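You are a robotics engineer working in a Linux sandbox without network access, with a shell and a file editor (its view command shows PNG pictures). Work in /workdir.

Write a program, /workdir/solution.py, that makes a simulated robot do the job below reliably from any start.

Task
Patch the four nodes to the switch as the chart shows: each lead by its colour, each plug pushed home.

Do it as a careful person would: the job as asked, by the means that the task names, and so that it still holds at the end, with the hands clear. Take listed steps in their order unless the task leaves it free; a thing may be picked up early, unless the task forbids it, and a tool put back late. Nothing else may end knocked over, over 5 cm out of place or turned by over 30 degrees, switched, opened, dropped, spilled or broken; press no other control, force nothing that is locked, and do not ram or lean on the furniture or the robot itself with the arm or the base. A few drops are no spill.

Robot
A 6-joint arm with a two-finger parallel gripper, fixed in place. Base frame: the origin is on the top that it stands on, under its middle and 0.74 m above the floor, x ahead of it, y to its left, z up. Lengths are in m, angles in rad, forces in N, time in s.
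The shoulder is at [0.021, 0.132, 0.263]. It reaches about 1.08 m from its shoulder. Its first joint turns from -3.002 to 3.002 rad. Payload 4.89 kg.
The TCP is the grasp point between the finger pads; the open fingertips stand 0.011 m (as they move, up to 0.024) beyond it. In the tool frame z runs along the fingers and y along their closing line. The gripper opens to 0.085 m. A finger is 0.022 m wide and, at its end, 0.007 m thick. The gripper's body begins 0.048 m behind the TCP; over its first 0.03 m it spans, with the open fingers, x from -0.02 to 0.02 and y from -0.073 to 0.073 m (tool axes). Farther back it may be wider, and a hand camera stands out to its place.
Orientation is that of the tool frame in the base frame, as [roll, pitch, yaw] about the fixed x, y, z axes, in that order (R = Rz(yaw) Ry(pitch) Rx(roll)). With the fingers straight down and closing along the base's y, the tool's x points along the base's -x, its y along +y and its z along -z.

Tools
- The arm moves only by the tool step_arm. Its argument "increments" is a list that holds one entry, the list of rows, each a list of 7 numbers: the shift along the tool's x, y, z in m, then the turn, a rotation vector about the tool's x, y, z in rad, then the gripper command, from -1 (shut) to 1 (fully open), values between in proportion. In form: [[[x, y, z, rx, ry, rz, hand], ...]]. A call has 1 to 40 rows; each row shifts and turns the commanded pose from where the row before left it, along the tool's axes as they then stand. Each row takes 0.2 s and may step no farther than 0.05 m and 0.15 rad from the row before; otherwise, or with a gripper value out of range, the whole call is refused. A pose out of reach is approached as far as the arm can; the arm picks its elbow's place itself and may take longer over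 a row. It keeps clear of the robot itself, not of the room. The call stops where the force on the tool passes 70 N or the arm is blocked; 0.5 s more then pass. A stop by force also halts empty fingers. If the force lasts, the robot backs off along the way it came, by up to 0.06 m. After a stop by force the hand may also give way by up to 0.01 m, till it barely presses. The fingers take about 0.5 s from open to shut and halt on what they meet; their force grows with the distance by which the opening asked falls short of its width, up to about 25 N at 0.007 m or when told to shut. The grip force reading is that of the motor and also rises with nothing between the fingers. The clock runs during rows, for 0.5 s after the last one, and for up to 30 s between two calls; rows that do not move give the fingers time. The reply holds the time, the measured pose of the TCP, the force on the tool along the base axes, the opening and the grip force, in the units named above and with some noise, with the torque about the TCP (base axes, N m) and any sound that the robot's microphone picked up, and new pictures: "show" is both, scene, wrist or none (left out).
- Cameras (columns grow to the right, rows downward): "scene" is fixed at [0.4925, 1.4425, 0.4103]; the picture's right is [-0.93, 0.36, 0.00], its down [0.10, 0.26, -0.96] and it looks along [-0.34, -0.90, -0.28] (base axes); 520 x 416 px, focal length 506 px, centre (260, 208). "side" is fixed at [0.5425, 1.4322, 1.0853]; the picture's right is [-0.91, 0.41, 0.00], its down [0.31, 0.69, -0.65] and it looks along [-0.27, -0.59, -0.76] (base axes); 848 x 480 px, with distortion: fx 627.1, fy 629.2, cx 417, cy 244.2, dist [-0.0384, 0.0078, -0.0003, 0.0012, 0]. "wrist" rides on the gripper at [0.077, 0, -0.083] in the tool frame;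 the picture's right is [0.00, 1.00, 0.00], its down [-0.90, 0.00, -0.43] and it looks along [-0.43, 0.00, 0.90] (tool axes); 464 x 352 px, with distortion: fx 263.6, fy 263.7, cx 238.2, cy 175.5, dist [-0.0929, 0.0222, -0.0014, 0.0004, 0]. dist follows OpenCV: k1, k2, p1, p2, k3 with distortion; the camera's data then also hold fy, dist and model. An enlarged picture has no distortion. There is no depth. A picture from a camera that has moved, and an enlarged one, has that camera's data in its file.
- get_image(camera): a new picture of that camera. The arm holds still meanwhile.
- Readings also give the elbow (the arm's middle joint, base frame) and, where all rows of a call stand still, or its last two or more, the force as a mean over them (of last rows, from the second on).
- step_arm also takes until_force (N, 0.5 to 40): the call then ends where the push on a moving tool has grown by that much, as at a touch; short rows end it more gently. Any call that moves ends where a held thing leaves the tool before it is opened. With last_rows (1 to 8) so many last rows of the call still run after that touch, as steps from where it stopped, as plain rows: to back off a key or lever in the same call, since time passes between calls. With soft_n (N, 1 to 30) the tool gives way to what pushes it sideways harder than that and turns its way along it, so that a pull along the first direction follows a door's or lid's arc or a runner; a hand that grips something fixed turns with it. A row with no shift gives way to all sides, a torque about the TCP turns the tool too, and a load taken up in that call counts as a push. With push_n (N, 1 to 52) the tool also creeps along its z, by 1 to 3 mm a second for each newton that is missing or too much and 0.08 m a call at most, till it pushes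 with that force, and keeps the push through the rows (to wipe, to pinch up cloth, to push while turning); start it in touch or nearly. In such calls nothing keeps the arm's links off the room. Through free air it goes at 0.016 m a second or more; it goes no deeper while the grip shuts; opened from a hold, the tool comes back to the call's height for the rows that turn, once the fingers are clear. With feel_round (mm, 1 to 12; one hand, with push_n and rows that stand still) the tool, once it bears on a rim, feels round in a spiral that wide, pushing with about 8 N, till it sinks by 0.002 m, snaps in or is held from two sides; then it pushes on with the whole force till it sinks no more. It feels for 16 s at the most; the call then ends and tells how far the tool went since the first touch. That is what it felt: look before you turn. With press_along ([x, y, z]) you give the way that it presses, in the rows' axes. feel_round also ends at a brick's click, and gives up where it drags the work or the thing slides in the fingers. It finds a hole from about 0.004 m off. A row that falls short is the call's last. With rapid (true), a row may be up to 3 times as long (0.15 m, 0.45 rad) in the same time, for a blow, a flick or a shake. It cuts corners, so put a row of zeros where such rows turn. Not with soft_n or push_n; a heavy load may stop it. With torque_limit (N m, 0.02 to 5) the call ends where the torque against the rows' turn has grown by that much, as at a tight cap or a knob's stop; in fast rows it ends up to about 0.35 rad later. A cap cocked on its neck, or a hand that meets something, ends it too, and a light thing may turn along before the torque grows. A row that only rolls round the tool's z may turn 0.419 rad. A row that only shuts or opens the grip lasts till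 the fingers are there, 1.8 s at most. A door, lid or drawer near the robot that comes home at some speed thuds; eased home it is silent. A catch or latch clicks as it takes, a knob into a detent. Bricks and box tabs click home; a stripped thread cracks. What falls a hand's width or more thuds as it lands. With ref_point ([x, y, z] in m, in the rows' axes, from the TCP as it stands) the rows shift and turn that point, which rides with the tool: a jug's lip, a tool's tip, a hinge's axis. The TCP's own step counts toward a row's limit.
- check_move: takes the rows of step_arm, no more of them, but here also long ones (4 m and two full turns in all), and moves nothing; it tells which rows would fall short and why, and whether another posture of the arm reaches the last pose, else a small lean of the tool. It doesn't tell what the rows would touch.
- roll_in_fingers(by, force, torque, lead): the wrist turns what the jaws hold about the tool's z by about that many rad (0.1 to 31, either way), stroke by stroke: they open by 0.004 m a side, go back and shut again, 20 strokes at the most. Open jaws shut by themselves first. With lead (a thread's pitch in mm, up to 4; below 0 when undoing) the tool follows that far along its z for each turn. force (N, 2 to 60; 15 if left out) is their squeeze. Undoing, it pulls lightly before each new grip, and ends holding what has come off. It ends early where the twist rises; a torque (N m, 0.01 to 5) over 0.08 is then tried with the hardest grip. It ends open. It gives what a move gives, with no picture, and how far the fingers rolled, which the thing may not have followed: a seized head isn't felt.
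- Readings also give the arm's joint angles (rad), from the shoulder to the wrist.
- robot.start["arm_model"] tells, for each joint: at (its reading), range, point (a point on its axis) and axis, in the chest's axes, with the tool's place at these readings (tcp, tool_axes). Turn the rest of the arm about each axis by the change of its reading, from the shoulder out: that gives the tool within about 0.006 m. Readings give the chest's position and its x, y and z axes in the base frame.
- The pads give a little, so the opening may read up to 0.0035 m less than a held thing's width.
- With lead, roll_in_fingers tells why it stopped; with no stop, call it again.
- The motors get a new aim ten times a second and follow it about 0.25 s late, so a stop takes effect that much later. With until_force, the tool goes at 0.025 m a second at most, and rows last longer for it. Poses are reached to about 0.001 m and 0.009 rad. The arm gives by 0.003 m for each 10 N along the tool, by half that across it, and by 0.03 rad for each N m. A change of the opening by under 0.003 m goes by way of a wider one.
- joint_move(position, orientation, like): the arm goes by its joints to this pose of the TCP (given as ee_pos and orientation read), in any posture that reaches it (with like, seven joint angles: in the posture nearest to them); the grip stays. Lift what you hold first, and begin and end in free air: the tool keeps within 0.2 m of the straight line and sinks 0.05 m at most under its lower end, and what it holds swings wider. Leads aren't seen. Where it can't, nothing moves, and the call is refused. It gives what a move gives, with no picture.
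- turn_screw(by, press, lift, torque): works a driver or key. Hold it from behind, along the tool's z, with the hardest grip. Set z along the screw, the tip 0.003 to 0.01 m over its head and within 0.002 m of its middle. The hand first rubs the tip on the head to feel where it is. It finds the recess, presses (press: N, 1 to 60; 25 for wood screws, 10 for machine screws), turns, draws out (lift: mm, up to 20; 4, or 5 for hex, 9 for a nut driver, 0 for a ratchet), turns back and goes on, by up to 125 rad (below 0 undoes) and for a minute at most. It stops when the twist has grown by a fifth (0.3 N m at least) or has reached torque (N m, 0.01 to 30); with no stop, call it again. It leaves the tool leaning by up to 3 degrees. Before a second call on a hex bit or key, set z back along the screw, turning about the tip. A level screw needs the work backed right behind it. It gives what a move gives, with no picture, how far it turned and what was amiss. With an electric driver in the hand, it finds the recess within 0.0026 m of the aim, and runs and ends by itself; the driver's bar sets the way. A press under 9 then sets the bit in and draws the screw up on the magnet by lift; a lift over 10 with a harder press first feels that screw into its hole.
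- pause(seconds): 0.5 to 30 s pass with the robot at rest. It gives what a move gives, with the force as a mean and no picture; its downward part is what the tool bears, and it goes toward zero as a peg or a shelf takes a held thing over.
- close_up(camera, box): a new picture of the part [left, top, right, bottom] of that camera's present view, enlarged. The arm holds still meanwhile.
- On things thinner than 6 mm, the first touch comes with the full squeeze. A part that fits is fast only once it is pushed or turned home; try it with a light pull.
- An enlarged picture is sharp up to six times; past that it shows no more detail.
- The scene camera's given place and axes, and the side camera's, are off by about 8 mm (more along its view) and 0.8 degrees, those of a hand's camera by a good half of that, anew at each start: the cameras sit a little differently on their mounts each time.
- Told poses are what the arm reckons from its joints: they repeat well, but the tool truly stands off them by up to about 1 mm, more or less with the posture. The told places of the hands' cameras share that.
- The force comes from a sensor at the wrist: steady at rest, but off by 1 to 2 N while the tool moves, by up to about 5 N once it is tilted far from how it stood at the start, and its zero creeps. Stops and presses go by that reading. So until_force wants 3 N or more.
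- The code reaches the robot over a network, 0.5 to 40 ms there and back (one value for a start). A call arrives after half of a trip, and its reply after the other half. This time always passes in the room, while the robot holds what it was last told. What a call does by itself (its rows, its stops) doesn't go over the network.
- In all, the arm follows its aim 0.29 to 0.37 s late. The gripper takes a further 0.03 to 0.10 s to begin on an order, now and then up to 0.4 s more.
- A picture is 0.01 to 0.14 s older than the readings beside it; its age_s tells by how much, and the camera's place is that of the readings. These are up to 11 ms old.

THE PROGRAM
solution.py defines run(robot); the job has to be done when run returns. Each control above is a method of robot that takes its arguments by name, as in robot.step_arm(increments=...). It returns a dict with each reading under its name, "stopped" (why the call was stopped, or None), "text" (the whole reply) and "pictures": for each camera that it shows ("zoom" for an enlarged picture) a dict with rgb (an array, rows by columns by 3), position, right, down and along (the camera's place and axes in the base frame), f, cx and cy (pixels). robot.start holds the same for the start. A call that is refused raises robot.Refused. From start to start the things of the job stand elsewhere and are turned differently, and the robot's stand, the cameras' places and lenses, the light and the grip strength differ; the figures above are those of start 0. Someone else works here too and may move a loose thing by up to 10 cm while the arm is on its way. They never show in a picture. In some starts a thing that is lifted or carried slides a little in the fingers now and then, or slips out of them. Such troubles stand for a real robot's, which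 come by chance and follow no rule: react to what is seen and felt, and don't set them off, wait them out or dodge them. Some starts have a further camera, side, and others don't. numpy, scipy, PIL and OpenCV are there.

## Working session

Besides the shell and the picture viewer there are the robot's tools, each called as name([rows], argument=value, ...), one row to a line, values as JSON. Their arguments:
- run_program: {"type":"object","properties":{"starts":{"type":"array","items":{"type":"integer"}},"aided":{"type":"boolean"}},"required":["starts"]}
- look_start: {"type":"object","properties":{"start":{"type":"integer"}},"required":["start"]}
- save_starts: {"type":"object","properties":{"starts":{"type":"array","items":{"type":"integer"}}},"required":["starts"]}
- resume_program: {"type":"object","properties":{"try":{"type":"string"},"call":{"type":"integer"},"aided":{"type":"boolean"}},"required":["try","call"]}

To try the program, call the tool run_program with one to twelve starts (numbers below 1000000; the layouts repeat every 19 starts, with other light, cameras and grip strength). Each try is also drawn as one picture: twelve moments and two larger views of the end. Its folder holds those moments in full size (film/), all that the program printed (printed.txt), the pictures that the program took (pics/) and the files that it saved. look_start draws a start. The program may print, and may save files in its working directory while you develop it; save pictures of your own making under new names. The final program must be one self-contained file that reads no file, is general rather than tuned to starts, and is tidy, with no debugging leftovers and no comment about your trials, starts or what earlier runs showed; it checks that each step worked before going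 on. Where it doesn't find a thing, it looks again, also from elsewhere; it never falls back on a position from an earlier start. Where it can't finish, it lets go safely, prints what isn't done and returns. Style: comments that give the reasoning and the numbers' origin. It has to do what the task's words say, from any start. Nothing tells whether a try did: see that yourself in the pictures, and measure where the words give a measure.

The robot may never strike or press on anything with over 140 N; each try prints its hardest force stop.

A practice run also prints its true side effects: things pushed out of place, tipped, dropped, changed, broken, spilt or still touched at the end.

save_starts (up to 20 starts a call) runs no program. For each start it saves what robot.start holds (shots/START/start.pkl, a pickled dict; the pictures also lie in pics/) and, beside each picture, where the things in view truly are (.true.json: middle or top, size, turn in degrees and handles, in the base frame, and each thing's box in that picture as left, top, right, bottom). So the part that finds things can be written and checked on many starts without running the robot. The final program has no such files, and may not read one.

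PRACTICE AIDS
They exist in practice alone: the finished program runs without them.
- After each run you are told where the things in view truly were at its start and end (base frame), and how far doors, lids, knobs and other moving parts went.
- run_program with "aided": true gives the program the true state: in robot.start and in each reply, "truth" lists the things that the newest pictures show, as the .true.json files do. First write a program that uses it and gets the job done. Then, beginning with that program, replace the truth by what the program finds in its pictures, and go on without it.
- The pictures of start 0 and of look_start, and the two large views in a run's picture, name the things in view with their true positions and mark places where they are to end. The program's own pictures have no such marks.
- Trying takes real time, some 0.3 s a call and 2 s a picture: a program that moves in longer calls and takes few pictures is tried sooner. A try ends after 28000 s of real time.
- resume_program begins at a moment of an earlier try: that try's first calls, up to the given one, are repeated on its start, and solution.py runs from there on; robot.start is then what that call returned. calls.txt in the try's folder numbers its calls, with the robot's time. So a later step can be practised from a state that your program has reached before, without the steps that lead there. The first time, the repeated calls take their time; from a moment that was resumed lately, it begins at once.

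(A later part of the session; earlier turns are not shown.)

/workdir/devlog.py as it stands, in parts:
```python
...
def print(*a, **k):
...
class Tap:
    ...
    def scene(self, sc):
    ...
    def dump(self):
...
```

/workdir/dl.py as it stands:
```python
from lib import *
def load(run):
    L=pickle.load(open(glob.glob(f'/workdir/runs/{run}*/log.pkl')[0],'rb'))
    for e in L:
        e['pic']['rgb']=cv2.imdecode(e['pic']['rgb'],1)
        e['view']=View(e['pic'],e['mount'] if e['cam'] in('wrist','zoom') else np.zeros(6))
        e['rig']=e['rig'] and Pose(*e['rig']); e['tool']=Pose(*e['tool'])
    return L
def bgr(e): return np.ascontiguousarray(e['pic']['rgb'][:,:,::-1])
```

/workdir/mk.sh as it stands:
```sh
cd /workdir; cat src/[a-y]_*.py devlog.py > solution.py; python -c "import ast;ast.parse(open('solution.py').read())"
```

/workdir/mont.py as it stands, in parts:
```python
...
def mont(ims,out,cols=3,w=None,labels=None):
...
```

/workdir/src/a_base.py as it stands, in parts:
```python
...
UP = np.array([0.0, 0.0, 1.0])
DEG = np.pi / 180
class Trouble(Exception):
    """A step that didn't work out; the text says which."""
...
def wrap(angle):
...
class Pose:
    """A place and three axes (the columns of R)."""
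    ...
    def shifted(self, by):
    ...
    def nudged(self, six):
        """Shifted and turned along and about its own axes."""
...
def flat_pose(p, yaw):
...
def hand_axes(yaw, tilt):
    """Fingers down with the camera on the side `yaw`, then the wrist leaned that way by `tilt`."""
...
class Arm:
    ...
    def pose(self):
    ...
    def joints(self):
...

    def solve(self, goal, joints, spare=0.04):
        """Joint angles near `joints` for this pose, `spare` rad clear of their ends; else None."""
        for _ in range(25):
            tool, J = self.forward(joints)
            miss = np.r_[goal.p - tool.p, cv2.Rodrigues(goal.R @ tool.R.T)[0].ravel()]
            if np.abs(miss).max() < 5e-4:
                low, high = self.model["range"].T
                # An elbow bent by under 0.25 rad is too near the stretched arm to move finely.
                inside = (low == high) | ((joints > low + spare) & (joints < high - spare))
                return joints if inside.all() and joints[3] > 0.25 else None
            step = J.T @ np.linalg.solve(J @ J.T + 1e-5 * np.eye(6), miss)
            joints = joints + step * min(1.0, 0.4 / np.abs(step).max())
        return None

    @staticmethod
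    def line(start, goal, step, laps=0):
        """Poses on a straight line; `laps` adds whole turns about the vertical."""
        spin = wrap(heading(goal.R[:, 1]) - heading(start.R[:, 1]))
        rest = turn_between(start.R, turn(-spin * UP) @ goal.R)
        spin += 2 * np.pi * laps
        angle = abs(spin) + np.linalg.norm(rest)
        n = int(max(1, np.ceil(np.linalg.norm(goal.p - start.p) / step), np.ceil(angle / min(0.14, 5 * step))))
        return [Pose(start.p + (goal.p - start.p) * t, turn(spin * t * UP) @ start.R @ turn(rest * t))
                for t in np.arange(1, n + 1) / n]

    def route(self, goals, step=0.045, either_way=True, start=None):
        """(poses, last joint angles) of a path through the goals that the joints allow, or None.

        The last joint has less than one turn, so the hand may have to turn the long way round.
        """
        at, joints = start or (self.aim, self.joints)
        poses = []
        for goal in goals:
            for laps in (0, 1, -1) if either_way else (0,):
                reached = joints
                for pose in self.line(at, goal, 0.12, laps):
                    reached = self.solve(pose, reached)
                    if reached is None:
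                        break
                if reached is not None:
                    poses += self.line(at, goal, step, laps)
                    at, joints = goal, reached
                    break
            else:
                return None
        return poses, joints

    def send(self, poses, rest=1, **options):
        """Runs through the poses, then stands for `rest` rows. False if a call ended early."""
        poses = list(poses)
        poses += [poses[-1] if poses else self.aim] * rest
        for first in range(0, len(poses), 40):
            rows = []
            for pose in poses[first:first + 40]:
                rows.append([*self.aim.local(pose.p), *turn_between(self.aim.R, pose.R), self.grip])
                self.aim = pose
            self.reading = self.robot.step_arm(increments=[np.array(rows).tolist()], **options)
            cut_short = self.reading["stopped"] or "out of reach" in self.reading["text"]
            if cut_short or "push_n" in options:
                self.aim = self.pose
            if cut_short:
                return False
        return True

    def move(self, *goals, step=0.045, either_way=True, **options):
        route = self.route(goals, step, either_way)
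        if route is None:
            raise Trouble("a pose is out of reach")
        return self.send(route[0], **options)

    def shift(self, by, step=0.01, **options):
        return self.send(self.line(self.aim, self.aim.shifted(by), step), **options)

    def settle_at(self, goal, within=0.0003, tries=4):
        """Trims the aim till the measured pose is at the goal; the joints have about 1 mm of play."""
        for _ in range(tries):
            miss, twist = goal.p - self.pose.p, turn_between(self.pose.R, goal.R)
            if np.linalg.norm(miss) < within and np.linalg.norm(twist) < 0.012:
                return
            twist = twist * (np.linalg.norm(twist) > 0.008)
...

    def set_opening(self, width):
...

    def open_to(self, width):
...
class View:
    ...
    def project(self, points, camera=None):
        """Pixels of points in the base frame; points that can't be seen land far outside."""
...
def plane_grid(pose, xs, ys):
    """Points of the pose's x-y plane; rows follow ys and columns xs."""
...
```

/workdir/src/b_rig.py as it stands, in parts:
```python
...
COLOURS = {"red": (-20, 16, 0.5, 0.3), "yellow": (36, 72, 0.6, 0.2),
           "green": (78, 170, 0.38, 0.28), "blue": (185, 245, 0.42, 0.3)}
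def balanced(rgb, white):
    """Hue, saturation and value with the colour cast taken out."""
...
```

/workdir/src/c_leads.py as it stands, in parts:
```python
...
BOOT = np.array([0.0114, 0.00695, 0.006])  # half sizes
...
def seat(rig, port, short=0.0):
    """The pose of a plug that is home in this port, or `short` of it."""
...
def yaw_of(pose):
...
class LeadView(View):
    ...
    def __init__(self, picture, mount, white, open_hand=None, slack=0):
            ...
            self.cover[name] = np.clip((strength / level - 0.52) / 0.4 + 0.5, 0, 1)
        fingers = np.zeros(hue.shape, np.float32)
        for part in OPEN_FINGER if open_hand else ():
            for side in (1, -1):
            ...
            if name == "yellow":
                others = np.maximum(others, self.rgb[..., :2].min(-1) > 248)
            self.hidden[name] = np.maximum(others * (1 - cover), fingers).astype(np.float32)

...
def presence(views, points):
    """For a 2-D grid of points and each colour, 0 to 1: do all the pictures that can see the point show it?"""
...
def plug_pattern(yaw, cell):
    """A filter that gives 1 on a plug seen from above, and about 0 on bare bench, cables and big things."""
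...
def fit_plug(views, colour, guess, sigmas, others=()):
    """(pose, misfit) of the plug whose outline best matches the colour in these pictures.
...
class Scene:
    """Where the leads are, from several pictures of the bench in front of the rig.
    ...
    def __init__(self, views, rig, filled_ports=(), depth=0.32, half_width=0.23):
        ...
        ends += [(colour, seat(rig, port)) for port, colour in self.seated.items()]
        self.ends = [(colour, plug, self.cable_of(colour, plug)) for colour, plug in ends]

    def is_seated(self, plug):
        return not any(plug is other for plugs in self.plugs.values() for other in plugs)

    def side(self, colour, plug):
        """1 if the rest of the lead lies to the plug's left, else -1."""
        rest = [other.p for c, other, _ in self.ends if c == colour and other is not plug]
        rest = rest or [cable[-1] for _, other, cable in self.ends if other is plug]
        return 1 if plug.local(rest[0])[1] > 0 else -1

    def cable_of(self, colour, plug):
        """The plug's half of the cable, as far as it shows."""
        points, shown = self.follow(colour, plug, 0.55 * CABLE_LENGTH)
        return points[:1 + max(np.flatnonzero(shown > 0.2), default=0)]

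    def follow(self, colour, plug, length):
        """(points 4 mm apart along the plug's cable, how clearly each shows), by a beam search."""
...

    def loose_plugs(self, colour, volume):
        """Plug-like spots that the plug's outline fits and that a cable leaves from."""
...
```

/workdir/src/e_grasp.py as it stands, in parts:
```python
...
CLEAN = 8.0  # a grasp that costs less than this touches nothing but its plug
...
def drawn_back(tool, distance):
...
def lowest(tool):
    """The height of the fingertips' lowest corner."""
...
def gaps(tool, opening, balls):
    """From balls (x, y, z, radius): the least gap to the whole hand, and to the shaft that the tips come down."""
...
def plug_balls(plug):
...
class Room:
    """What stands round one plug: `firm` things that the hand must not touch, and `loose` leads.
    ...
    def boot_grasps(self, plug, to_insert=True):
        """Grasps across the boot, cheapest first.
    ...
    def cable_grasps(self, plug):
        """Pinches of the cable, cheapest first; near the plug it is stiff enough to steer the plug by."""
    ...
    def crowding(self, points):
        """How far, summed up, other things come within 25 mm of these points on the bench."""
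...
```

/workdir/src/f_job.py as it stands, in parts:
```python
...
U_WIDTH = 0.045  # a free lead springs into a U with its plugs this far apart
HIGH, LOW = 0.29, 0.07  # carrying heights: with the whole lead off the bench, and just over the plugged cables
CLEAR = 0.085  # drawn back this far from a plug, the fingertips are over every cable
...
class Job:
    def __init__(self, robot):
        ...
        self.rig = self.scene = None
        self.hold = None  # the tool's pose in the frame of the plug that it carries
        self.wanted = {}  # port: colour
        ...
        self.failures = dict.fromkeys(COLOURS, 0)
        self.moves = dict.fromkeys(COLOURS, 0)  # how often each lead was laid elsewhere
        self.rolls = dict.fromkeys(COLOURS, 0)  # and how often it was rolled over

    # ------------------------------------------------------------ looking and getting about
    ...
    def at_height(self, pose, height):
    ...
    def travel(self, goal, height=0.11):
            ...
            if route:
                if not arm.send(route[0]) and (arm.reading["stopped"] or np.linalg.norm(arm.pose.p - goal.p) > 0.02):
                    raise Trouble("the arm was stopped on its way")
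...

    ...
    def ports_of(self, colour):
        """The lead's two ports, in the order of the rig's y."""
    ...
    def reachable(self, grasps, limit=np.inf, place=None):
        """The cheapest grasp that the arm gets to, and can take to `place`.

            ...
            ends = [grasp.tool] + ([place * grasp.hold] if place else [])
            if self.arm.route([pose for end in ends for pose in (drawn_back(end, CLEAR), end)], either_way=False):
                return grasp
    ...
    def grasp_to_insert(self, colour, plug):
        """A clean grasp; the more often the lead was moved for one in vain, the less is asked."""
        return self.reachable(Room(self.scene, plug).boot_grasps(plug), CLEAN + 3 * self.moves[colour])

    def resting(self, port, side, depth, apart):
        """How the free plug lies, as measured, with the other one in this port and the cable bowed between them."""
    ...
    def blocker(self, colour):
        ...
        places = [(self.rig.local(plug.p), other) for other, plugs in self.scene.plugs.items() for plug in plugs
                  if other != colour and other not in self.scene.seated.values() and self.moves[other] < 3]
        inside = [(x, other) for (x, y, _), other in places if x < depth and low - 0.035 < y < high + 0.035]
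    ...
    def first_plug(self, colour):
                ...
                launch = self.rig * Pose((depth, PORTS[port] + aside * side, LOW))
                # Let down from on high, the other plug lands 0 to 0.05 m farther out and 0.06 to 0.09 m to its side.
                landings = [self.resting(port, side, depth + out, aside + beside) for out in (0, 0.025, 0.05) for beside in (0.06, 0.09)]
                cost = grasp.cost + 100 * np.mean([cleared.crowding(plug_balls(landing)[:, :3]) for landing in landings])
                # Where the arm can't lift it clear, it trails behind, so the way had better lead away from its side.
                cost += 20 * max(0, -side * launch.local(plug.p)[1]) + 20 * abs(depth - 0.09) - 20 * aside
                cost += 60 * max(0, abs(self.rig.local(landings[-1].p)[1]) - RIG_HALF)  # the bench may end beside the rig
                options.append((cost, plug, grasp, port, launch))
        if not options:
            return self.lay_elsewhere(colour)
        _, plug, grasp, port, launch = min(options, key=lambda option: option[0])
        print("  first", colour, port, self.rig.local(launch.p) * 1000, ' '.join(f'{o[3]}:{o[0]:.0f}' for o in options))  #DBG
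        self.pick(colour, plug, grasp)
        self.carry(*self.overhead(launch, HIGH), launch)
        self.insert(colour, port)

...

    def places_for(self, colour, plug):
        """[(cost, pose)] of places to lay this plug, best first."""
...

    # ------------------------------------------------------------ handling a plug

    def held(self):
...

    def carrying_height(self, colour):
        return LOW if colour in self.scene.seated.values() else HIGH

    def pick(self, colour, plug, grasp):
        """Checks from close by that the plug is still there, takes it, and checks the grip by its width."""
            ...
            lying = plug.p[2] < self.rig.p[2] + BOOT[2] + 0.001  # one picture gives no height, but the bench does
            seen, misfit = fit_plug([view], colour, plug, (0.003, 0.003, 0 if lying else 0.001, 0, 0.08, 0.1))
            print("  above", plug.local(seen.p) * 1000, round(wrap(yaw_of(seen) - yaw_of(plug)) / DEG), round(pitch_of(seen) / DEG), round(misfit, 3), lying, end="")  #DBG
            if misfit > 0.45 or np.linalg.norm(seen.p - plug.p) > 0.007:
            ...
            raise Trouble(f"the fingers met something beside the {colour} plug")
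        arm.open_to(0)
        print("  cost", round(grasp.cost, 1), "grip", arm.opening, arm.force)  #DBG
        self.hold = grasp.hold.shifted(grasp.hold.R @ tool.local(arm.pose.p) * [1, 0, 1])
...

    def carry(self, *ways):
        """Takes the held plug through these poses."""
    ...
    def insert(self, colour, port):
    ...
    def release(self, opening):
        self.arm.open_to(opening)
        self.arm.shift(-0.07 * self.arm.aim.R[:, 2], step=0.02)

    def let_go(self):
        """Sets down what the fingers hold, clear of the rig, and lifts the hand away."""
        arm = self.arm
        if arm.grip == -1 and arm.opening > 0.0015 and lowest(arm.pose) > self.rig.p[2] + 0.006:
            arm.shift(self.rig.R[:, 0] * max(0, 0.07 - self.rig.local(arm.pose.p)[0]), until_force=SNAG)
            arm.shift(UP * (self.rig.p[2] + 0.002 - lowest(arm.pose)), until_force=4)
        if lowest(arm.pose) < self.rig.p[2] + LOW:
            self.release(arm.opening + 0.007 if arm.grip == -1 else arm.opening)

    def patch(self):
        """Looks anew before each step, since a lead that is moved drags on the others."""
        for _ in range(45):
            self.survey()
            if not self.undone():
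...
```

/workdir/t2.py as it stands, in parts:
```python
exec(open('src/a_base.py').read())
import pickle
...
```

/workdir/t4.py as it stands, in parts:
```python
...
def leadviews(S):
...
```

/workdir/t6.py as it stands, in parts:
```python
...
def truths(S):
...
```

View /workdir/v/m.png

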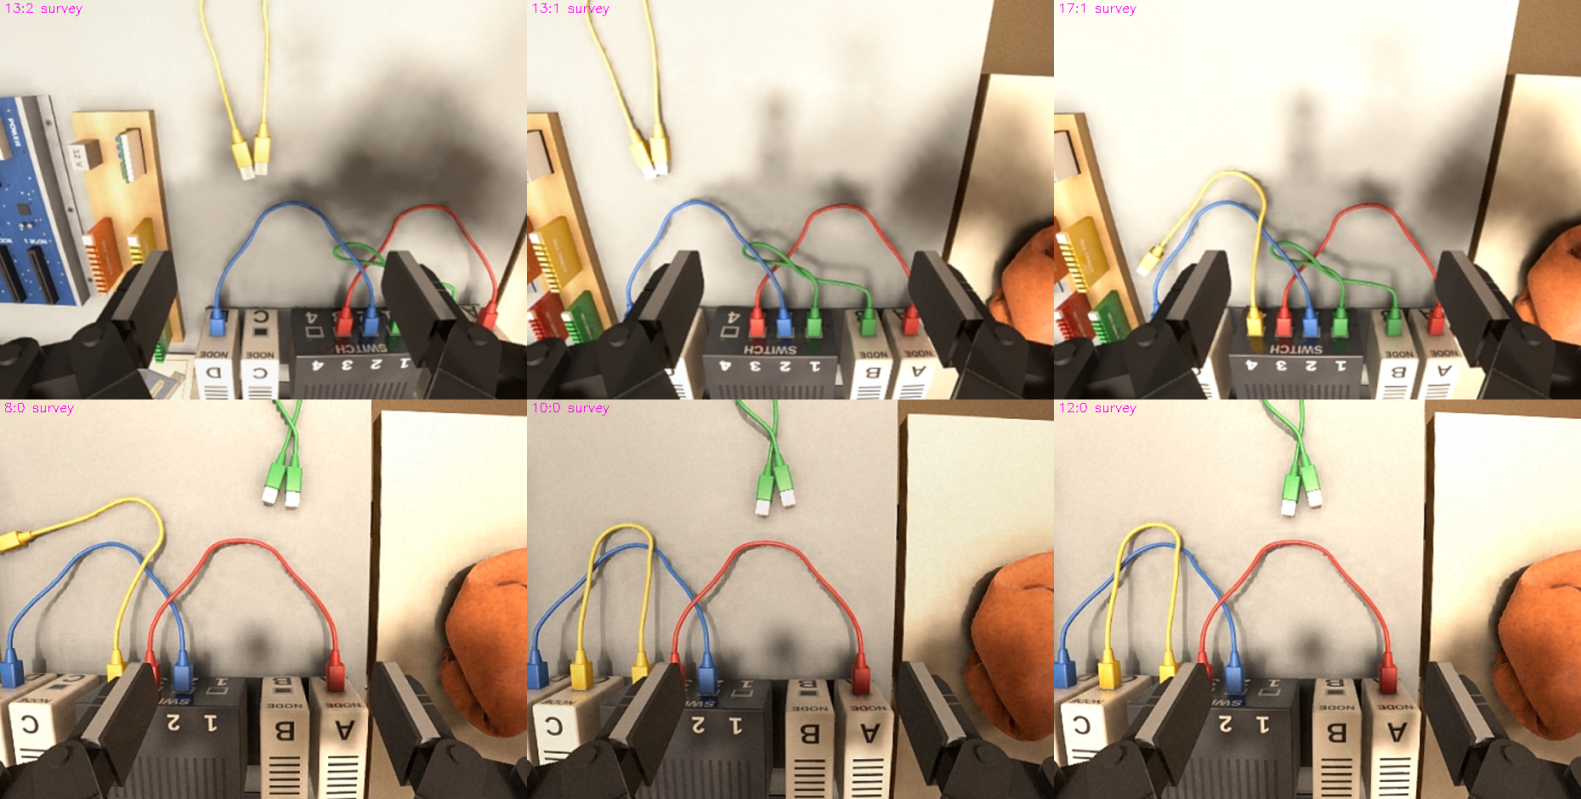

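```bash
cd /workdir; cat > t14.py <<'E'
from t6 import *
ims=[]
for run,k in (('018_start104',13),('018_start99',3)):
    L=load(run); S=[e for e in L if e['k']==k and e['tag']=='survey']; V,w=leadviews(S); print(w)
    t=[t for t in truths(S) if t['name'].startswith('yellow')]; p=min(t,key=lambda t:t['centre'][1])['centre']
    for v in V:
        x,y=v.project(np.array(p)+[0,0,.006]).astype(int); x=np.clip(x,30,430);y0=np.clip(y,30,320)
        h,s,val=balanced(v.rgb,w); print(v.rgb[y,x],'h%.0f s%.2f v%.2f'%(h[y,x],s[y,x],val[y,x]),'bench',v.rgb[y,x+25])
        c=lambda im:cv2.resize(im[y0-30:y0+30,x-30:x+30],None,fx=3.2,fy=3.2,interpolation=cv2.INTER_NEAREST)
        ims.append(np.hstack([c(v.rgb[...,::-1]),c(np.uint8(np.dstack([v.hidden['yellow'],v.cover['yellow'],v.cover['yellow']])*255))]))
mont(ims,'v/m.png',4,384)
E
python t14.py
```

```text
[1.0412 1.0121 0.9456]
[255 255 145] h60 s0.38 v1.01 bench [228 215 196]
[255 255 219] h60 s0.08 v1.01 bench [247 239 223]
[250 247 165] h64 s0.28 v0.98 bench [207 194 175]
[236 237 202] h83 s0.08 v0.94 bench [235 228 214]
[1.0689 1.0079 0.9238]
[255 245 127] h60 s0.42 v0.98 bench [211 196 175]
[251 246 201] h60 s0.10 v0.98 bench [230 215 194]
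[254 253 210] h60 s0.09 v1.01 bench [223 203 180]
[254 254 215] h60 s0.07 v1.01 bench [249 231 209]
```

View /workdir/v/m.png

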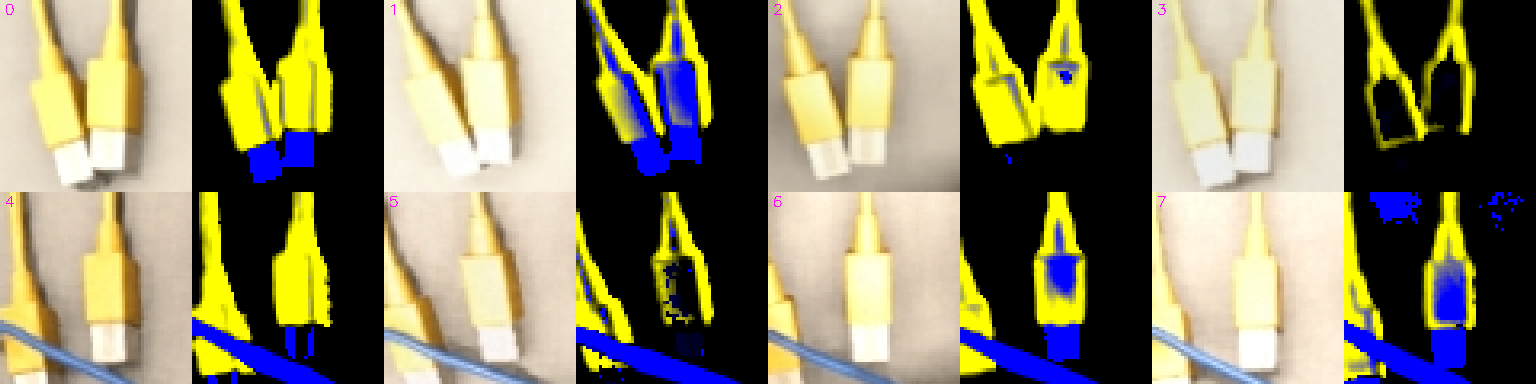

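```bash
cd /workdir; python - <<'E'
p='src/c_leads.py'; s=open(p).read()
def rep(a,b,cnt=1):
    global s
    assert s.count(a)==cnt,(a,s.count(a))
    s=s.replace(a,b)
rep('''        fingers = np.zeros(hue.shape, np.float32)
''','''        # In glare, red and green are cut off and only a rim of a yellow boot keeps its colour; the rest is filled in.
        pale = (value > 0.88) & (abs(hue - 70) < 35) & (saturation > 0.04)
        enclosed = cv2.morphologyEx(self.cover["yellow"], cv2.MORPH_CLOSE, np.ones((4 * reach + 1,) * 2))
        self.cover["yellow"] = np.where(pale, enclosed, self.cover["yellow"])
        fingers = np.zeros(hue.shape, np.float32)
''')
rep('''others = np.maximum(others, self.rgb[..., :2].min(-1) > 248)''','''others = np.maximum(others, pale | (self.rgb[..., :2].min(-1) > 248))''')
a=s.index("    def loose_plugs(self")
s=s[:a]+'''    def spots(self, volume, known):
        """Yields (score, pose) of plug-like spots, best first; the plugs `known` are rubbed out of the volume."""
        levels = [level for level in range(2, 30, 3) if volume[level].max() > 0.5]
        places = np.float32([self.bench + z * UP for z in self.heights[levels]]).reshape(-1, *self.bench.shape)
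        layers, allowed = volume[levels], np.broadcast_to(1 - 0.4 * self.clutter, places.shape[:3]).copy()
        for plug in known:
            local = np.abs(plug.local(places))
            layers[(local < BOOT + (0.002, 0.001, 0.008)).all(-1)] = 0
            allowed[(local < BOOT + (0.006, 0.003, 0.004)).all(-1)] = 0
        yaws = np.arange(0, 360, 12) * DEG
        patterns = [plug_pattern(yaw, self.CELL) for yaw in yaws]
        best, best_yaw = np.zeros((2, *layers.shape))
        for i, layer in enumerate(layers):
            scores = np.array([cv2.filter2D(layer, -1, pattern, borderType=cv2.BORDER_CONSTANT) for pattern in patterns])
            best[i], best_yaw[i] = scores.max(0) * allowed[i], yaws[scores.argmax(0)]
        while best.max(initial=0) > 0.3:
            at = np.unravel_index(best.argmax(), best.shape)
            yield best[at], flat_pose(places[at], yaw_of(self.rig) + best_yaw[at])
            best[np.linalg.norm((places - places[at]) * [1, 1, 0.4], axis=-1) < 0.009] = 0

    def next_plug(self, colour, volume, known):
        """The likeliest further plug: its boot is full of the colour, its outline fits and a cable leaves it."""
        found = [(0.0, None)]
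        for score, guess in itertools.islice(self.spots(volume, known), 7):
            plug, misfit = fit_plug(self.views, colour, guess, (0.005, 0.005, 0.005, 0, 0.15, 0.3), known)
            nearest = min((np.linalg.norm(plug.p - other.p) for other in known), default=1)
            mirrored = self.rig.local(plug.p)[0] < 0.03 and plug.p[2] > self.rig.p[2] + 0.03 and nearest < 0.025
            if misfit < 0.45 and nearest > 0.009 and not mirrored:  # the switch's face is glossy
                boot = plane_grid(plug, np.linspace(-0.009, 0.009, 7), np.linspace(-0.005, 0.005, 5))
                full, cable = presence(self.views, boot)[colour].mean(), self.follow(colour, plug, 0.1)[1].mean()
                found.append((0.5 * score + full + 1.5 * min(cable, 0.5) - misfit, plug))
                self.log.append((colour, len(known), score, misfit, full, cable, found[-1][0], plug))  #DBG
                if found[-1][0] > 1.85:
                    break
        merit, plug = max(found, key=lambda f: f[0])
        return plug if merit > 1.4 else None  # a plug in plain view has about 2.1, and a look-alike under 1.4

    def loose_plugs(self, colour, volume):
        seats, plugs = [seat(self.rig, port) for port, c in self.seated.items() if c == colour], []
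        while len(seats + plugs) < 2 and (plug := self.next_plug(colour, volume, seats + plugs)):
            plugs.append(plug)
        for i, plug in enumerate(plugs):
            others = plugs[:i] + plugs[i + 1:]
            if others and np.linalg.norm(others[0].p - plug.p) < 0.035:
                plug = fit_plug(self.views, colour, plug, (0.005, 0.005, 0.005, 0, 0.15, 0.3), others)[0]
            # Heights come out up to 3 mm too great, and a plug on a cable lies 3.6 mm up: anything less is flat on the bench.
            floor = self.rig.p[2] + BOOT[2]
            if plug.p[2] < floor + 0.0033:
                flat = flat_pose((*plug.p[:2], floor), yaw_of(plug))
                plug = fit_plug(self.views, colour, flat, (0.003, 0.003, 0, 0, 0, 0.1), others)[0]
            plugs[i] = plug
        return plugs
    log = []  #DBG
'''
rep('''        self.ends = [(colour, plug, self.cable_of(colour, plug)) for colour, plug in ends]
''','''        self.ends = [(colour, plug, self.cable_of(colour, plug)) for colour, plug in ends]
        del self.views, self.thin  # some 70 MB that aren't needed any more
''')
open(p,'w').write(s)
E
cat > ev.py <<'E'
"""ev.py out run[:k,k] ... : scene against the truth"""
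import sys,os
os.environ['OMP_NUM_THREADS']=os.environ['OPENBLAS_NUM_THREADS']='1'
from t6 import *
cv2.setNumThreads(1); OUT=[]
for a in sys.argv[2:]:
    run,_,ks=a.partition(':'); L=load(run)
    for k in (map(int,ks.split(',')) if ks else sorted({e['k'] for e in L})):
        S=[e for e in L if e['k']==k and e['tag']=='survey'][-4:]
        if len(S)<3 or len(S[0]['home'])==8 or (run=='018_start105' and k>13): continue
        rig=([e for e in L if e['n']>S[-1]['n']] or [S[-1]])[0]['rig']; T=truths(S); Scene.log=[]; t0=time.time()
        sc=Scene(leadviews(S)[0],rig,S[0]['home']); dt=time.time()-t0
        def err(c,p):
            t=min([t for t in T if t['name'].startswith(c)],key=lambda t:np.linalg.norm(t['centre']-p.p),default=None)
            if t is None: return 999,0
            return np.linalg.norm(p.p-t['centre'])*1000, wrap(2*(yaw_of(p)-(t['yaw']-90)*DEG))/2/DEG
        bad=['%s%s e%.0f y%.0f'%(c[0],np.round(rig.local(p.p)*1000).astype(int),*err(c,p)) for c,P in sc.plugs.items() for p in P if err(c,p)[0]>3 or abs(err(c,p)[1])>8]
        if bad or len(sc.ends)!=8 or ks: print(run[9:],k,'%.1fs'%dt,len(sc.ends),*bad,flush=True)
        OUT+=[dict(name=f'{run[9:]}:{k}',c=l[0],known=l[1],score=l[2],misfit=l[3],full=l[4],cable=l[5],merit=l[6],local=rig.local(l[7].p),err=err(l[0],l[7])) for l in Scene.log]
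pickle.dump(OUT,open(sys.argv[1],'wb'))
E
python t14.py >/dev/null; (python ev.py /tmp/e1.pkl 018_start95:2,3,7,13,14,15,16 018_start107:7,8,9,10,11,13 > /tmp/e1.log 2>&1 &) ; python ev.py /tmp/e2.pkl 018_start104:1,2,8,9,10,12,13,14,15,16,17 018_start99:0,3; sleep 8; cat /tmp/e1.log
```

```text
104 1 8.2s 8
104 2 9.8s 8 g[ 191 -109    6] e3 y-1
104 8 4.2s 8 g[ 168 -126    6] e4 y1
104 9 3.2s 8 g[ 149 -154    6] e2 y55
104 10 3.3s 8 g[ 57 -82  17] e2 y12
104 12 3.2s 8 g[ 64 -73  15] e3 y10
104 13 2.5s 8
104 14 2.3s 8
104 15 2.3s 8
104 16 2.4s 8
104 17 1.6s 8
99 0 6.5s 8
99 3 6.8s 8
95 2 8.7s 8 y[187  94   9] e5 y11 y[194 107  12] e7 y3
95 3 9.3s 8
95 7 4.4s 8
95 13 2.6s 8
95 14 2.6s 8
95 15 2.7s 8
95 16 2.5s 6
107 7 5.1s 8
107 8 4.5s 8
107 9 2.9s 8
107 10 4.0s 8
107 11 3.5s 8
107 13 2.5s 8
```

```bash
cd /workdir; (python ev.py /tmp/e3.pkl 018_start108 018_start103 018_start98 018_start113 018_start102 > /tmp/e3.log 2>&1 &) ; sleep 3; python - <<'E'
def rep(a,b,cnt=1):
    global s
    assert s.count(a)==cnt,(a,s.count(a))
    s=s.replace(a,b)
def between(a,b,new):
    global s
    i=s.index(a); j=s.index(b,i); s=s[:i]+new+s[j:]
p='src/a_base.py'; s=open(p).read()
rep("def solve(self, goal, joints, spare=0.04):","def solve(self, goal, joints, spare):")
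rep('''                # An elbow bent by under 0.25 rad is too near the stretched arm to move finely.
                inside = (low == high) | ((joints > low + spare) & (joints < high - spare))
                return joints if inside.all() and joints[3] > 0.25 else None
''','''                # An elbow bent by under 0.2 rad is too near the stretched arm to move finely.
                inside = (low == high) | ((joints > low + spare) & (joints < high - spare))
                return joints if inside.all() and joints[3] > 0.2 + spare else None
''')
rep('''    def route(self, goals, step=0.045, either_way=True, start=None):
        """(poses, last joint angles) of a path through the goals that the joints allow, or None.
''','''    def route(self, goals, step=0.045, either_way=True, spare=0.02):
        """The poses of a path through the goals that the joints allow, or None.
''')
rep('''        at, joints = start or (self.aim, self.joints)
        poses = []
''','''        at, joints, poses = self.aim, self.joints, []
''')
rep("reached = self.solve(pose, reached)","reached = self.solve(pose, reached, spare)")
rep('''        return poses, joints

''','''        return poses

    def can(self, *goals):
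        """Whether it gets through these poses by the short way round, with room in the joints for later corrections."""
        return self.route(goals, either_way=False, spare=0.1) is not None

''')
rep("return self.send(route[0], **options)","return self.send(route, **options)")
open(p,'w').write(s)

p='src/c_leads.py'; s=open(p).read()
between("    def side(self, colour, plug):","    def cable_of(",'''    def side(self, colour, plug):
        """1 if the rest of the lead lies to the plug's left, else -1. Plugs may lie crossed, so their cables tell."""
        own = next(cable for _, other, cable in self.ends if other is plug)
        rest = next((cable for c, other, cable in self.ends if c == colour and other is not plug), None)
        if rest is None:
            return 1 if plug.local(own[-1])[1] > 0 else -1
        i = min(len(own), len(rest), 20) - 1  # 80 mm on, short of the bend
        return 1 if np.cross(own[i] - plug.p, rest[i] - plug.p)[2] > 0 else -1

''')
open(p,'w').write(s)

p='src/f_job.py'; s=open(p).read()
rep("if not arm.send(route[0]) and","if not arm.send(route) and")
rep('''        self.moves = dict.fromkeys(COLOURS, 0)  # how often each lead was laid elsewhere
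        self.rolls = dict.fromkeys(COLOURS, 0)  # and how often it was rolled over
''','''        self.laid = {colour: [] for colour in COLOURS}  # the places that each lead was moved to
        self.askew = {}  # colour: the place of a plug that was felt not to lie flat
        self.tipped = dict.fromkeys(COLOURS, 0)  # how often that was felt
''')
rep("if self.arm.route([pose for end in ends for pose in (drawn_back(end, CLEAR), end)], either_way=False):","if self.arm.can(*[pose for end in ends for pose in (drawn_back(end, CLEAR), end)]):")
rep('''        return self.reachable(Room(self.scene, plug).boot_grasps(plug), CLEAN + 3 * self.moves[colour])
''','''        if not self.lies_flat(colour, plug):
            return None
        return self.reachable(Room(self.scene, plug).boot_grasps(plug), CLEAN + 4 * len(self.laid[colour]))

    def lies_flat(self, colour, plug):
        return colour not in self.askew or np.linalg.norm(plug.p - self.askew[colour]) > 0.01

    def anchor(self, colour):
        """(port, side on which the other port is) if one end of the lead is plugged in, else None."""
        return next(((port, side) for port, side in zip(self.ports_of(colour), (1, -1)) if self.scene.seated.get(port) == colour), None)
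''')
rep("self.moves[other] < 3]","len(self.laid[other]) < 3]")
rep('''                # Let down from on high, the other plug lands 0 to 0.05 m farther out and 0.06 to 0.09 m to its side.
                landings = [self.resting(port, side, depth + out, aside + beside) for out in (0, 0.025, 0.05) for beside in (0.06, 0.09)]
''','''                # Let down from on high, the other plug lands 0.02 to 0.08 m farther out and 0.075 to 0.1 m to its side.
                landings = [self.resting(port, side, depth + out, aside + beside) for out in (0.02, 0.05, 0.08) for beside in (0.075, 0.1)]
''')
rep('''                # Where the arm can't lift it clear, it trails behind, so the way had better lead away from its side.
                cost += 20 * max(0, -side * launch.local(plug.p)[1]) + 20 * abs(depth - 0.09) - 20 * aside
''','''                cost += 20 * self.against(plug, side, launch) + 20 * abs(depth - 0.09) - 20 * aside
''')
rep('''                options.append((cost, plug, grasp, port, launch))''','''                options.append((cost, plug, grasp, port, side, launch))''')
rep('''        _, plug, grasp, port, launch = min(''','''        _, plug, grasp, port, side, launch = min(''')
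rep('''        self.carry(*self.overhead(launch, HIGH), launch)
''','''        self.carry(*self.overhead(launch, side), launch)
''')
between("    def places_for(","    # ------------------------------------------------------------ handling a plug",'''    @staticmethod
    def against(plug, side, place):
        """How far the way to `place` leads towards the lead's other plug, which should rather trail behind."""
        return max(0, -side * place.local(plug.p)[1])

    def places_for(self, colour, plug):
        """[(cost, pose)] of places to lay this plug, best first."""
        cleared = Room(self.scene, without=colour)
        if self.anchor(colour):
            # Within the cable's reach, where it can be taken well. The loop slopes down from the port, 36 mm up,
            # and tips the plug with it; 80 mm to the side, that is 24 degrees and the plug stays flat.
            places = [self.resting(*self.anchor(colour), depth, apart) for depth in (0.06, 0.09, 0.12, 0.15) for apart in (0.08, 0.11, 0.14)]
            costs = [100 * cleared.crowding(plug_balls(place)[:, :3]) + 5 * (np.linalg.norm(place.p - plug.p) < 0.025)
                     + (0 if self.reachable(cleared.boot_grasps(place), CLEAN) else 15) for place in places]
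        else:  # beyond the loops of the plugged leads, with room for its U
            side = self.scene.side(colour, plug)
            outline = np.array([(x, y * side, 0) for x in (-0.02, -0.01, 0, 0.01, 0.02, 0.06, 0.1, 0.14) for y in (0, U_WIDTH)])
            places = [self.rig * Pose((x, y - side * U_WIDTH / 2, BOOT[2])) for x in (0.19, 0.215, 0.24) for y in np.linspace(-0.13, 0.13, 27)]
            costs = [100 * cleared.crowding(place(outline)) + 10 * np.linalg.norm(place.p - plug.p)
                     + 30 * self.against(plug, side, place) for place in places]
        tried = [sum(np.linalg.norm(place.p - p) < 0.015 for p in self.laid[colour]) for place in places]
        return sorted(zip(np.array(costs) + 4 * np.array(tried), places), key=lambda option: option[0])

    def lay_elsewhere(self, colour, pinch_cost=4):
        """Moves a lead out of the way, or a plug to where it can be taken well."""
        options = []
        for plug in self.scene.plugs[colour]:
            room, places = Room(self.scene, plug), self.places_for(colour, plug)
            by_boot = room.boot_grasps(plug, to_insert=False) if self.lies_flat(colour, plug) else []
            for grasps, extra in ((by_boot, 0), (room.cable_grasps(plug), pinch_cost)):
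                for cost, place in places[:8]:
                    grasp = self.reachable(grasps, place=place)
                    if grasp:
                        options.append((grasp.cost + extra + cost, plug, grasp, place))
                        break
        cost, plug, grasp, place = min(options, key=lambda option: option[0], default=(0, None, None, self.rig))
        self.laid[colour].append(place.p)
        if grasp is None:
            raise Trouble(f"the {colour} lead can't be taken anywhere")
        print("  lay", colour, self.rig.local(plug.p) * 1000, self.rig.local(place.p) * 1000, round(cost, 1), grasp.by_cable)  #DBG
        self.pick(colour, plug, grasp)
        if grasp.by_cable:  # the plug may lie under something, so it is drawn out before it is lifted
            self.carry(self.held().nudged([0.025, 0, 0.004, 0, 0, 0]))
        self.carry(*self.overhead(place, self.trailing_side(colour, plug)), self.at_height(place, 0.04))
        self.let_go()

    def roll_over(self, colour, plug):
        """Lets a plug that is held on its side down at 55 degrees; from 41 on it tips onto its flat.

        The hand's knuckles then need 25 mm under the fingertips. If one way round didn't help, the other is tried.
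        """
        room, anchor = Room(self.scene, plug), self.anchor(colour)
        first = (anchor[1] if anchor else 1) * (-1) ** self.tipped[colour]  # back against the loop's slope
        for way_round, (_, place) in itertools.product((first, -first), self.places_for(colour, plug)):
            rolled = self.at_height(place, 0.028).nudged([0, 0, 0, way_round * 55 * DEG, 0, 0])
            away = [self.at_height(rolled, 0.07) * self.hold, self.at_height(place, 0.11) * self.hold]
            clear = gaps(rolled * self.hold, 0.03, np.vstack([room.firm, room.things]))[0] > 0.01
            if clear and self.arm.can(self.at_height(self.held(), LOW) * self.hold, *away[::-1], rolled * self.hold):
                print("  roll", way_round, self.rig.local(place.p) * 1000)  #DBG
                self.carry(*self.overhead(place, self.trailing_side(colour, plug)), self.at_height(place, 0.11))
                self.carry(self.at_height(rolled, 0.07))
                self.carry(rolled)
                self.arm.open_to(0.03)
                self.arm.move(*away, step=0.02, either_way=False)
                return

''')
between("    def carrying_height(","    def pick(",'''    def trailing_side(self, colour, plug):
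        return 0 if self.anchor(colour) else self.scene.side(colour, plug)

''')
rep('''            seen, misfit = fit_plug([view], colour, plug, (0.003, 0.003, 0 if lying else 0.001, 0, 0.08, 0.1))
''','''            others = [other for other in self.scene.plugs[colour] if other is not plug]
            seen, misfit = fit_plug([view], colour, plug, (0.003, 0.003, 0 if lying else 0.001, 0, 0.08, 0.1), others)
''')
between("        arm.open_to(0)\n","    def carry(",'''        self.close_on(colour, plug, grasp, tool)

    def close_on(self, colour, plug, grasp, tool):
        """The hand reads about 0.0146 across a boot's width, 0.0125 across its height, 0.019 edge to edge and 0.003 on a cable.

        It shuts gently at first, because a boot that is squeezed edge to edge snaps over hard.
        """
        arm = self.arm
        if not grasp.by_cable:
            arm.open_to(0.015)
            print("  gentle", arm.opening, end="")  #DBG
        if grasp.by_cable or arm.opening < 0.017:
            arm.open_to(0)
        print("  cost", round(grasp.cost, 1), "grip", arm.opening, arm.force)  #DBG
        self.hold = grasp.hold.shifted(grasp.hold.R @ tool.local(arm.pose.p) * [1, 0, 1])
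        self.askew.pop(colour, None)
        if (0.0015 < arm.opening < 0.0055) if grasp.by_cable else (0.0135 <= arm.opening < 0.0162):
            return
        if grasp.by_cable or not 0.0115 < arm.opening < 0.0205:
            raise Trouble(f"the fingers didn't close on the {colour} lead as they should")
        # A lead mostly untwists by itself once it is moved by its cable or its other plug.
        self.tipped[colour] += 1
        if arm.opening < 0.0135 and self.tipped[colour] > 1:
            self.roll_over(colour, plug)
        else:
            self.askew[colour] = plug.p
        raise Trouble(f"the {colour} plug didn't lie flat")

    def overhead(self, place, side):
        """Plug poses straight up from here and over `place`: low for a lead that is plugged in (no `side`), else as high as may be.

        Even from on high the other plug's nose trails on the bench, and it falls over to the side that it trails on.
        So the last stretch must come from its `side`, or the lead would land crossed or twisted.
        """
        stops, ways = [self.held(), place], []
        if side and side * place.local(stops[0].p)[1] < 0.025:
            stops.insert(1, place.nudged([0, side * 0.05, 0, 0, 0, 0]))
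        for stop in stops:
            lifts = (self.at_height(stop, level) for level in np.arange(HIGH if side else LOW, 0.04, -0.025))
            ways += itertools.islice((lift for lift in lifts if self.arm.can(*[way * self.hold for way in ways + [lift]])), 1)
        print("  heights", [int(way.p[2] * 1000) for way in ways], end="")  #DBG
        return ways

''')
between("    def let_go(self):","    def patch(",'''    def let_go(self):
        """Sets down what the fingers hold, clear of the rig, and lifts the hand away, upright."""
        arm, shut = self.arm, self.arm.grip < -0.64  # told to shut, gently or fully
        if shut and arm.opening > 0.0015 and lowest(arm.pose) > self.rig.p[2] + 0.006:
            arm.shift(self.rig.R[:, 0] * max(0, 0.07 - self.rig.local(arm.pose.p)[0]), until_force=4)
            arm.shift(UP * (self.rig.p[2] + 0.002 - lowest(arm.pose)), until_force=4)
        if lowest(arm.pose) < self.rig.p[2] + LOW:
            self.release(arm.opening + 0.007 * shut)
        if arm.aim.R[2, 2] > -np.cos(35 * DEG):
            upright = Pose(arm.aim.p + 0.05 * UP, hand_axes(yaw_of(arm.aim), 0))
            arm.send(arm.line(arm.aim, upright, 0.02), until_force=15)

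''')
open(p,'w').write(s)
E
grep -n "moves\|rolls\|carrying_height\|route(" src/*.py; python -c "print(2*0.015/0.085-1)"; sh mk.sh
```

```text
src/a_base.py:136:    def route(self, goals, step=0.045, either_way=True, spare=0.02):
src/a_base.py:159:        return self.route(goals, either_way=False, spare=0.1) is not None
src/a_base.py:179:        route = self.route(goals, step, either_way)
src/f_job.py:57:            route = arm.route(ways + [goal])
-0.6470588235294118
```

```bash
cd /workdir; python - <<'E'
def rep(a,b,cnt=1):
    global s
    assert s.count(a)==cnt,(a,s.count(a))
    s=s.replace(a,b)
p='src/f_job.py'; s=open(p).read()
rep('''        arm, shut = self.arm, self.arm.grip < -0.64  # told to shut, gently or fully
        if shut and arm.opening''','''        arm = self.arm
        if self.hold and arm.opening''')
rep("self.release(arm.opening + 0.007 * shut)","self.release(arm.opening + (0.007 if self.hold else 0))")
rep('''        if lowest(arm.pose) < self.rig.p[2] + LOW:
''','''        if self.hold or lowest(arm.pose) < self.rig.p[2] + LOW:
''')
rep('''        self.arm.open_to(opening)
''','''        self.arm.open_to(opening)
        self.hold = None
''')
rep('''                self.arm.open_to(0.03)
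                self.arm.move(''','''                self.arm.open_to(0.03)
                self.hold = None
                self.arm.move(''')
rep("self.hold = None  # the tool's pose in the frame of the plug that it carries","self.hold = None  # the tool's pose in the frame of the plug that it holds, if it holds one")
open(p,'w').write(s)
E
sh mk.sh; while pgrep -f ev.py >/dev/null; do sleep 3; done; cat /tmp/e3.log; python - <<'E'
import pickle,numpy as np
C=sum([pickle.load(open(f'/tmp/e{i}.pkl','rb')) for i in (1,2,3)],[])
T=[c for c in C if c['err'][0]<7.5 and c['cable']>.15]; F=[c for c in C if c not in T] if 0 else [c for c in C if not (c['err'][0]<7.5 and c['cable']>.15)]
f=lambda c:'%-8s %s%d sc%.2f mis%.2f fill%.2f sh%.2f M%.2f err%3.0f dy%4.0f %s'%(c['name'],c['c'][0],c['known'],c['score'],c['misfit'],c['full'],c['cable'],c['merit'],*c['err'],np.round(c['local']*1000).astype(int))
print(len(T),len(F)); [print(f(c)) for c in sorted(T,key=lambda c:c['merit'])[:6]]; print(); [print(f(c)) for c in sorted(F,key=lambda c:-c['merit'])[:8]]
E
```

```text
108 2 5.9s 8 r[112 -16   6] e3 y0 y[111  86   6] e2 y90 y[148 105   6] e2 y-53
108 3 5.1s 8 y[111  84  10] e4 y90 y[148 104   6] e2 y-53
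103 7 4.8s 8 b[60 87  6] e3 y3
113 0 4.6s 8 r[79 42  6] e3 y-1 y[ 97 106   6] e3 y-1 y[ 89 148   6] e4 y-1
113 1 4.8s 8 r[79 42  6] e3 y-1 y[190 108   6] e3 y1
113 2 4.4s 8 r[189  -3   6] e3 y-0 y[190 108   6] e3 y1
113 3 4.0s 8 r[189  39   6] e3 y-1 r[189  -3   6] e3 y-0 y[170 127   6] e4 y-1
113 4 3.7s 8 r[188  39   6] e3 y-1 y[169 127   6] e4 y-0
113 5 3.6s 8 r[188  39   6] e3 y-1 y[169 127   6] e4 y0
113 6 4.6s 8 y[170 126   6] e4 y-0
113 7 2.7s 8 y[169 127   6] e4 y0
113 8 2.9s 8 y[ 32 104  42] e21 y-9
102 5 4.7s 8 g[ 192 -155    6] e3 y0
102 6 4.6s 8 g[ 190 -155    6] e3 y-1
102 7 3.9s 8 g[ 191 -155    6] e3 y-1
102 8 2.8s 8 g[ 191 -155    6] e3 y-1
102 9 2.0s 8 g[ 191 -156    6] e3 y-1
102 11 1.2s 8 g[  58 -114    6] e5 y-2
430 100
98:3     g1 sc0.48 mis0.14 fill1.02 sh0.30 M1.57 err  2 dy   2 [ 190 -150    6]
98:8     g1 sc0.47 mis0.11 fill1.02 sh0.29 M1.58 err  2 dy   1 [ 190 -157    7]
98:2     g1 sc0.49 mis0.14 fill1.02 sh0.31 M1.60 err  1 dy   2 [ 190 -149    6]
98:2     g1 sc0.51 mis0.14 fill1.02 sh0.32 M1.62 err  1 dy   2 [ 190 -149    6]
98:8     g1 sc0.56 mis0.11 fill1.02 sh0.29 M1.62 err  2 dy   1 [ 190 -157    7]
113:6    g1 sc0.55 mis0.11 fill0.89 sh0.38 M1.63 err  2 dy   1 [ 190 -151    7]

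107:11   g0 sc0.50 mis0.08 fill0.96 sh0.58 M1.87 err  8 dy  -8 [193 -74  10]
113:8    y1 sc0.79 mis0.06 fill0.78 sh0.48 M1.83 err 21 dy  -9 [ 32 104  42]
107:10   g1 sc0.60 mis0.17 fill0.95 sh0.54 M1.83 err  9 dy  -5 [199 -75   5]
104:2    y1 sc0.63 mis0.02 fill0.67 sh0.48 M1.68 err 24 dy  -7 [127 149   5]
95:2     y1 sc0.66 mis0.38 fill0.97 sh0.56 M1.67 err 14 dy  20 [201 106  11]
102:3    y1 sc0.71 mis0.02 fill0.63 sh0.47 M1.67 err 25 dy   1 [214 108   6]
99:0     y0 sc0.93 mis0.10 fill0.99 sh0.19 M1.65 err170 dy  -2 [234 229   9]
99:0     y1 sc0.93 mis0.10 fill0.99 sh0.19 M1.65 err170 dy  -2 [234 229   9]
```

```bash
cd /workdir; python - <<'E'
def rep(a,b,cnt=1):
    global s
    assert s.count(a)==cnt,(a,s.count(a))
    s=s.replace(a,b)
def between(a,b,new):
    global s
    i=s.index(a); j=s.index(b,i); s=s[:i]+new+s[j:]
p='src/c_leads.py'; s=open(p).read()
between("            nearest = min((np.linalg.norm(plug.p - other.p)","                boot = plane_grid(plug",'''            # A known plug's cone, or its mirror image in the switch's face, is no further plug.
            again = any((np.abs(other.local(plug.p) - (0.01, 0, 0)) < (0.035, 0.008, 0.012)).all() for other in known)
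            if misfit < 0.45 and not again:
''')
rep("1.5 * min(cable, 0.5)","3 * min(cable, 0.35)")
rep("found[-1][0] > 1.85","found[-1][0] > 2.25")
rep("merit > 1.4 else None  # a plug in plain view has about 2.1, and a look-alike under 1.4","merit > 1.85 else None  # a plug in plain view has about 2.5, and a look-alike under 1.8")
rep('''        for plug in known:
            local = np.abs(''','''        allowed[:, :6] = allowed[:, -6:] = 0  # at the grid's edge a big thing would look narrow
        for plug in known:
            local = np.abs(''')
open(p,'w').write(s)
E
sh mk.sh; head -12 runs/018_start113/details.txt | cut -c1-200; python - <<'E'
from dl import *
for r in ('018_start113','018_start102','018_start105','018_start104'):
    L=load(r); e=[e for e in L if e['tag']=='survey'][0]; print(r,e['mount'][:3]*1000,e['mount'][3:]/DEG, e['rig'].p, yaw_of(e['rig'])/DEG, sum(x['tag']=='' for x in L))
    t=[t for x in L[:14] for t in x['truth'] or [] if t['name']=='patch rig']; print('  ',t and (e['rig'].local(t[0]['centre'])*1000, t[0]['yaw']))
E
(python ev.py /tmp/e1.pkl 018_start95:2,7,13,14,15 018_start107:7,8,9,10,11 018_start113:8 > /tmp/e1.log 2>&1 &) ; python ev.py /tmp/e2.pkl 018_start104:1,2,8,13,14,15,17 018_start99:0,3 018_start98:2,3; sleep 3; cat /tmp/e1.log
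```

```text
   [17 time: 22.9 ee_pos: [0.6901, -0.2886, 0.194] orientation: [-3.138, 1.091, 1.588] wrist_force: [2.0, 0.0, -1.4] moment: [-0.21, 0.11, -0.27] gripper_width: 0.0852 grasp_force: 0.1 joint angles: [
S0 #27  r(79,42,6,13°) r(89,0,6,13°) y(89,148,6,10°) y(97,106,6,10°) g(46,-169,6,-13°) g(56,-127,6,-13°) b(59,-87,6,-13°) b(70,-45,6,-13°)
  lay yellow [190.  107.5   6. ] 0.9 False
  above [-0.8 -0.4  0. ] 1 -1 0.031 True  cost 0.0 grip 0.0144 [1.  0.  0.4]
  heights [289, 289]S1 #47  r(79,42,6,13°) r(89,0,6,13°) y(189,145,6,1°) y(190,108,6,-4°) g(46,-169,6,-12°) g(56,-127,6,-12°) b(59,-87,6,-13°) b(69,-45,6,-13°)
  lay red [190.   -2.5   6. ] 1.0 False
  above [-0.6 -0.1  0. ] 0 0 0.018 True  cost 0.0 grip 0.0144 [1.  0.6 0.8]
  heights [289, 289]S2 #67  r(189,39,6,-1°) r(189,-3,6,-4°) y(189,145,6,1°) y(190,108,6,-4°) g(46,-169,6,-12°) g(56,-127,6,-13°) b(59,-87,6,-13°) b(69,-45,6,-13°)
  first blue D [70. 89. 70.] 2:2 2:2 2:2 2:3 2:6 2:8 D:-0 D:-1 D:0 D:0 D:5 D:5
  above [-0.8  0.   0. ] -1 1 0.025 True  cost 0.0 grip 0.0148 [ 0.9 -0.1  0.4]
  heights [289, 289]  rig 34/D [0.  0.1 0.  0.1]  hover D [2.5 1.3 2.2] -2.5 0.063 across 0.2
  push 14/0 11/1 9/3 7/4 5/5 5/7 4/9 3/11 0/10 True [ 0.3  0.1 -0.5] pull -8.7 0.3
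018_start113 [-2.3251  0.8785 -2.8523] [ 0.0965  0.11   -0.0642] [ 0.6946 -0.3674 -0.0005] 90.67930167031943 11
   (array([-50.5815,  -1.7664,  40.548 ]), -179.0)
018_start102 [-1.1037 -1.4611  2.15  ] [-0.0142 -0.0386 -0.8285] [ 0.0884  0.7396 -0.0013] 0.09906569252203168 11
   (array([-50.3785,   0.4894,  41.2927]), 90.0)
018_start105 [ 4.0965  1.7    -0.4575] [-0.157   0.2814  0.4096] [ 0.7099 -0.4303  0.0002] 91.01914895645504 11
   (array([-49.7463,  -0.1739,  39.8158]), -179.0)
018_start104 [-5.9812  0.3784 -1.4656] [ 0.069   0.6589 -0.3143] [ 0.0889  0.7393 -0.0005] 0.09096955754477479 11
   (array([-50.9282,   0.8132,  40.5215]), 90.0)
104 1 5.1s 8
104 2 7.1s 8 g[ 191 -109    6] e3 y-1
104 8 3.2s 8 g[ 168 -126    6] e4 y1
104 13 2.0s 8
104 14 2.9s 8
104 15 2.0s 8
104 17 1.2s 8
99 0 5.1s 8
99 3 5.5s 8
98 2 5.1s 8
98 3 4.6s 8
95 2 6.4s 8
95 7 5.1s 8
95 13 4.0s 8
95 14 4.4s 8
95 15 3.8s 8
107 7 4.8s 8
107 8 3.6s 8
107 9 3.0s 8
107 10 4.2s 8
107 11 3.2s 8
113 8 3.1s 8 y[110 124   6] e2 y63
```

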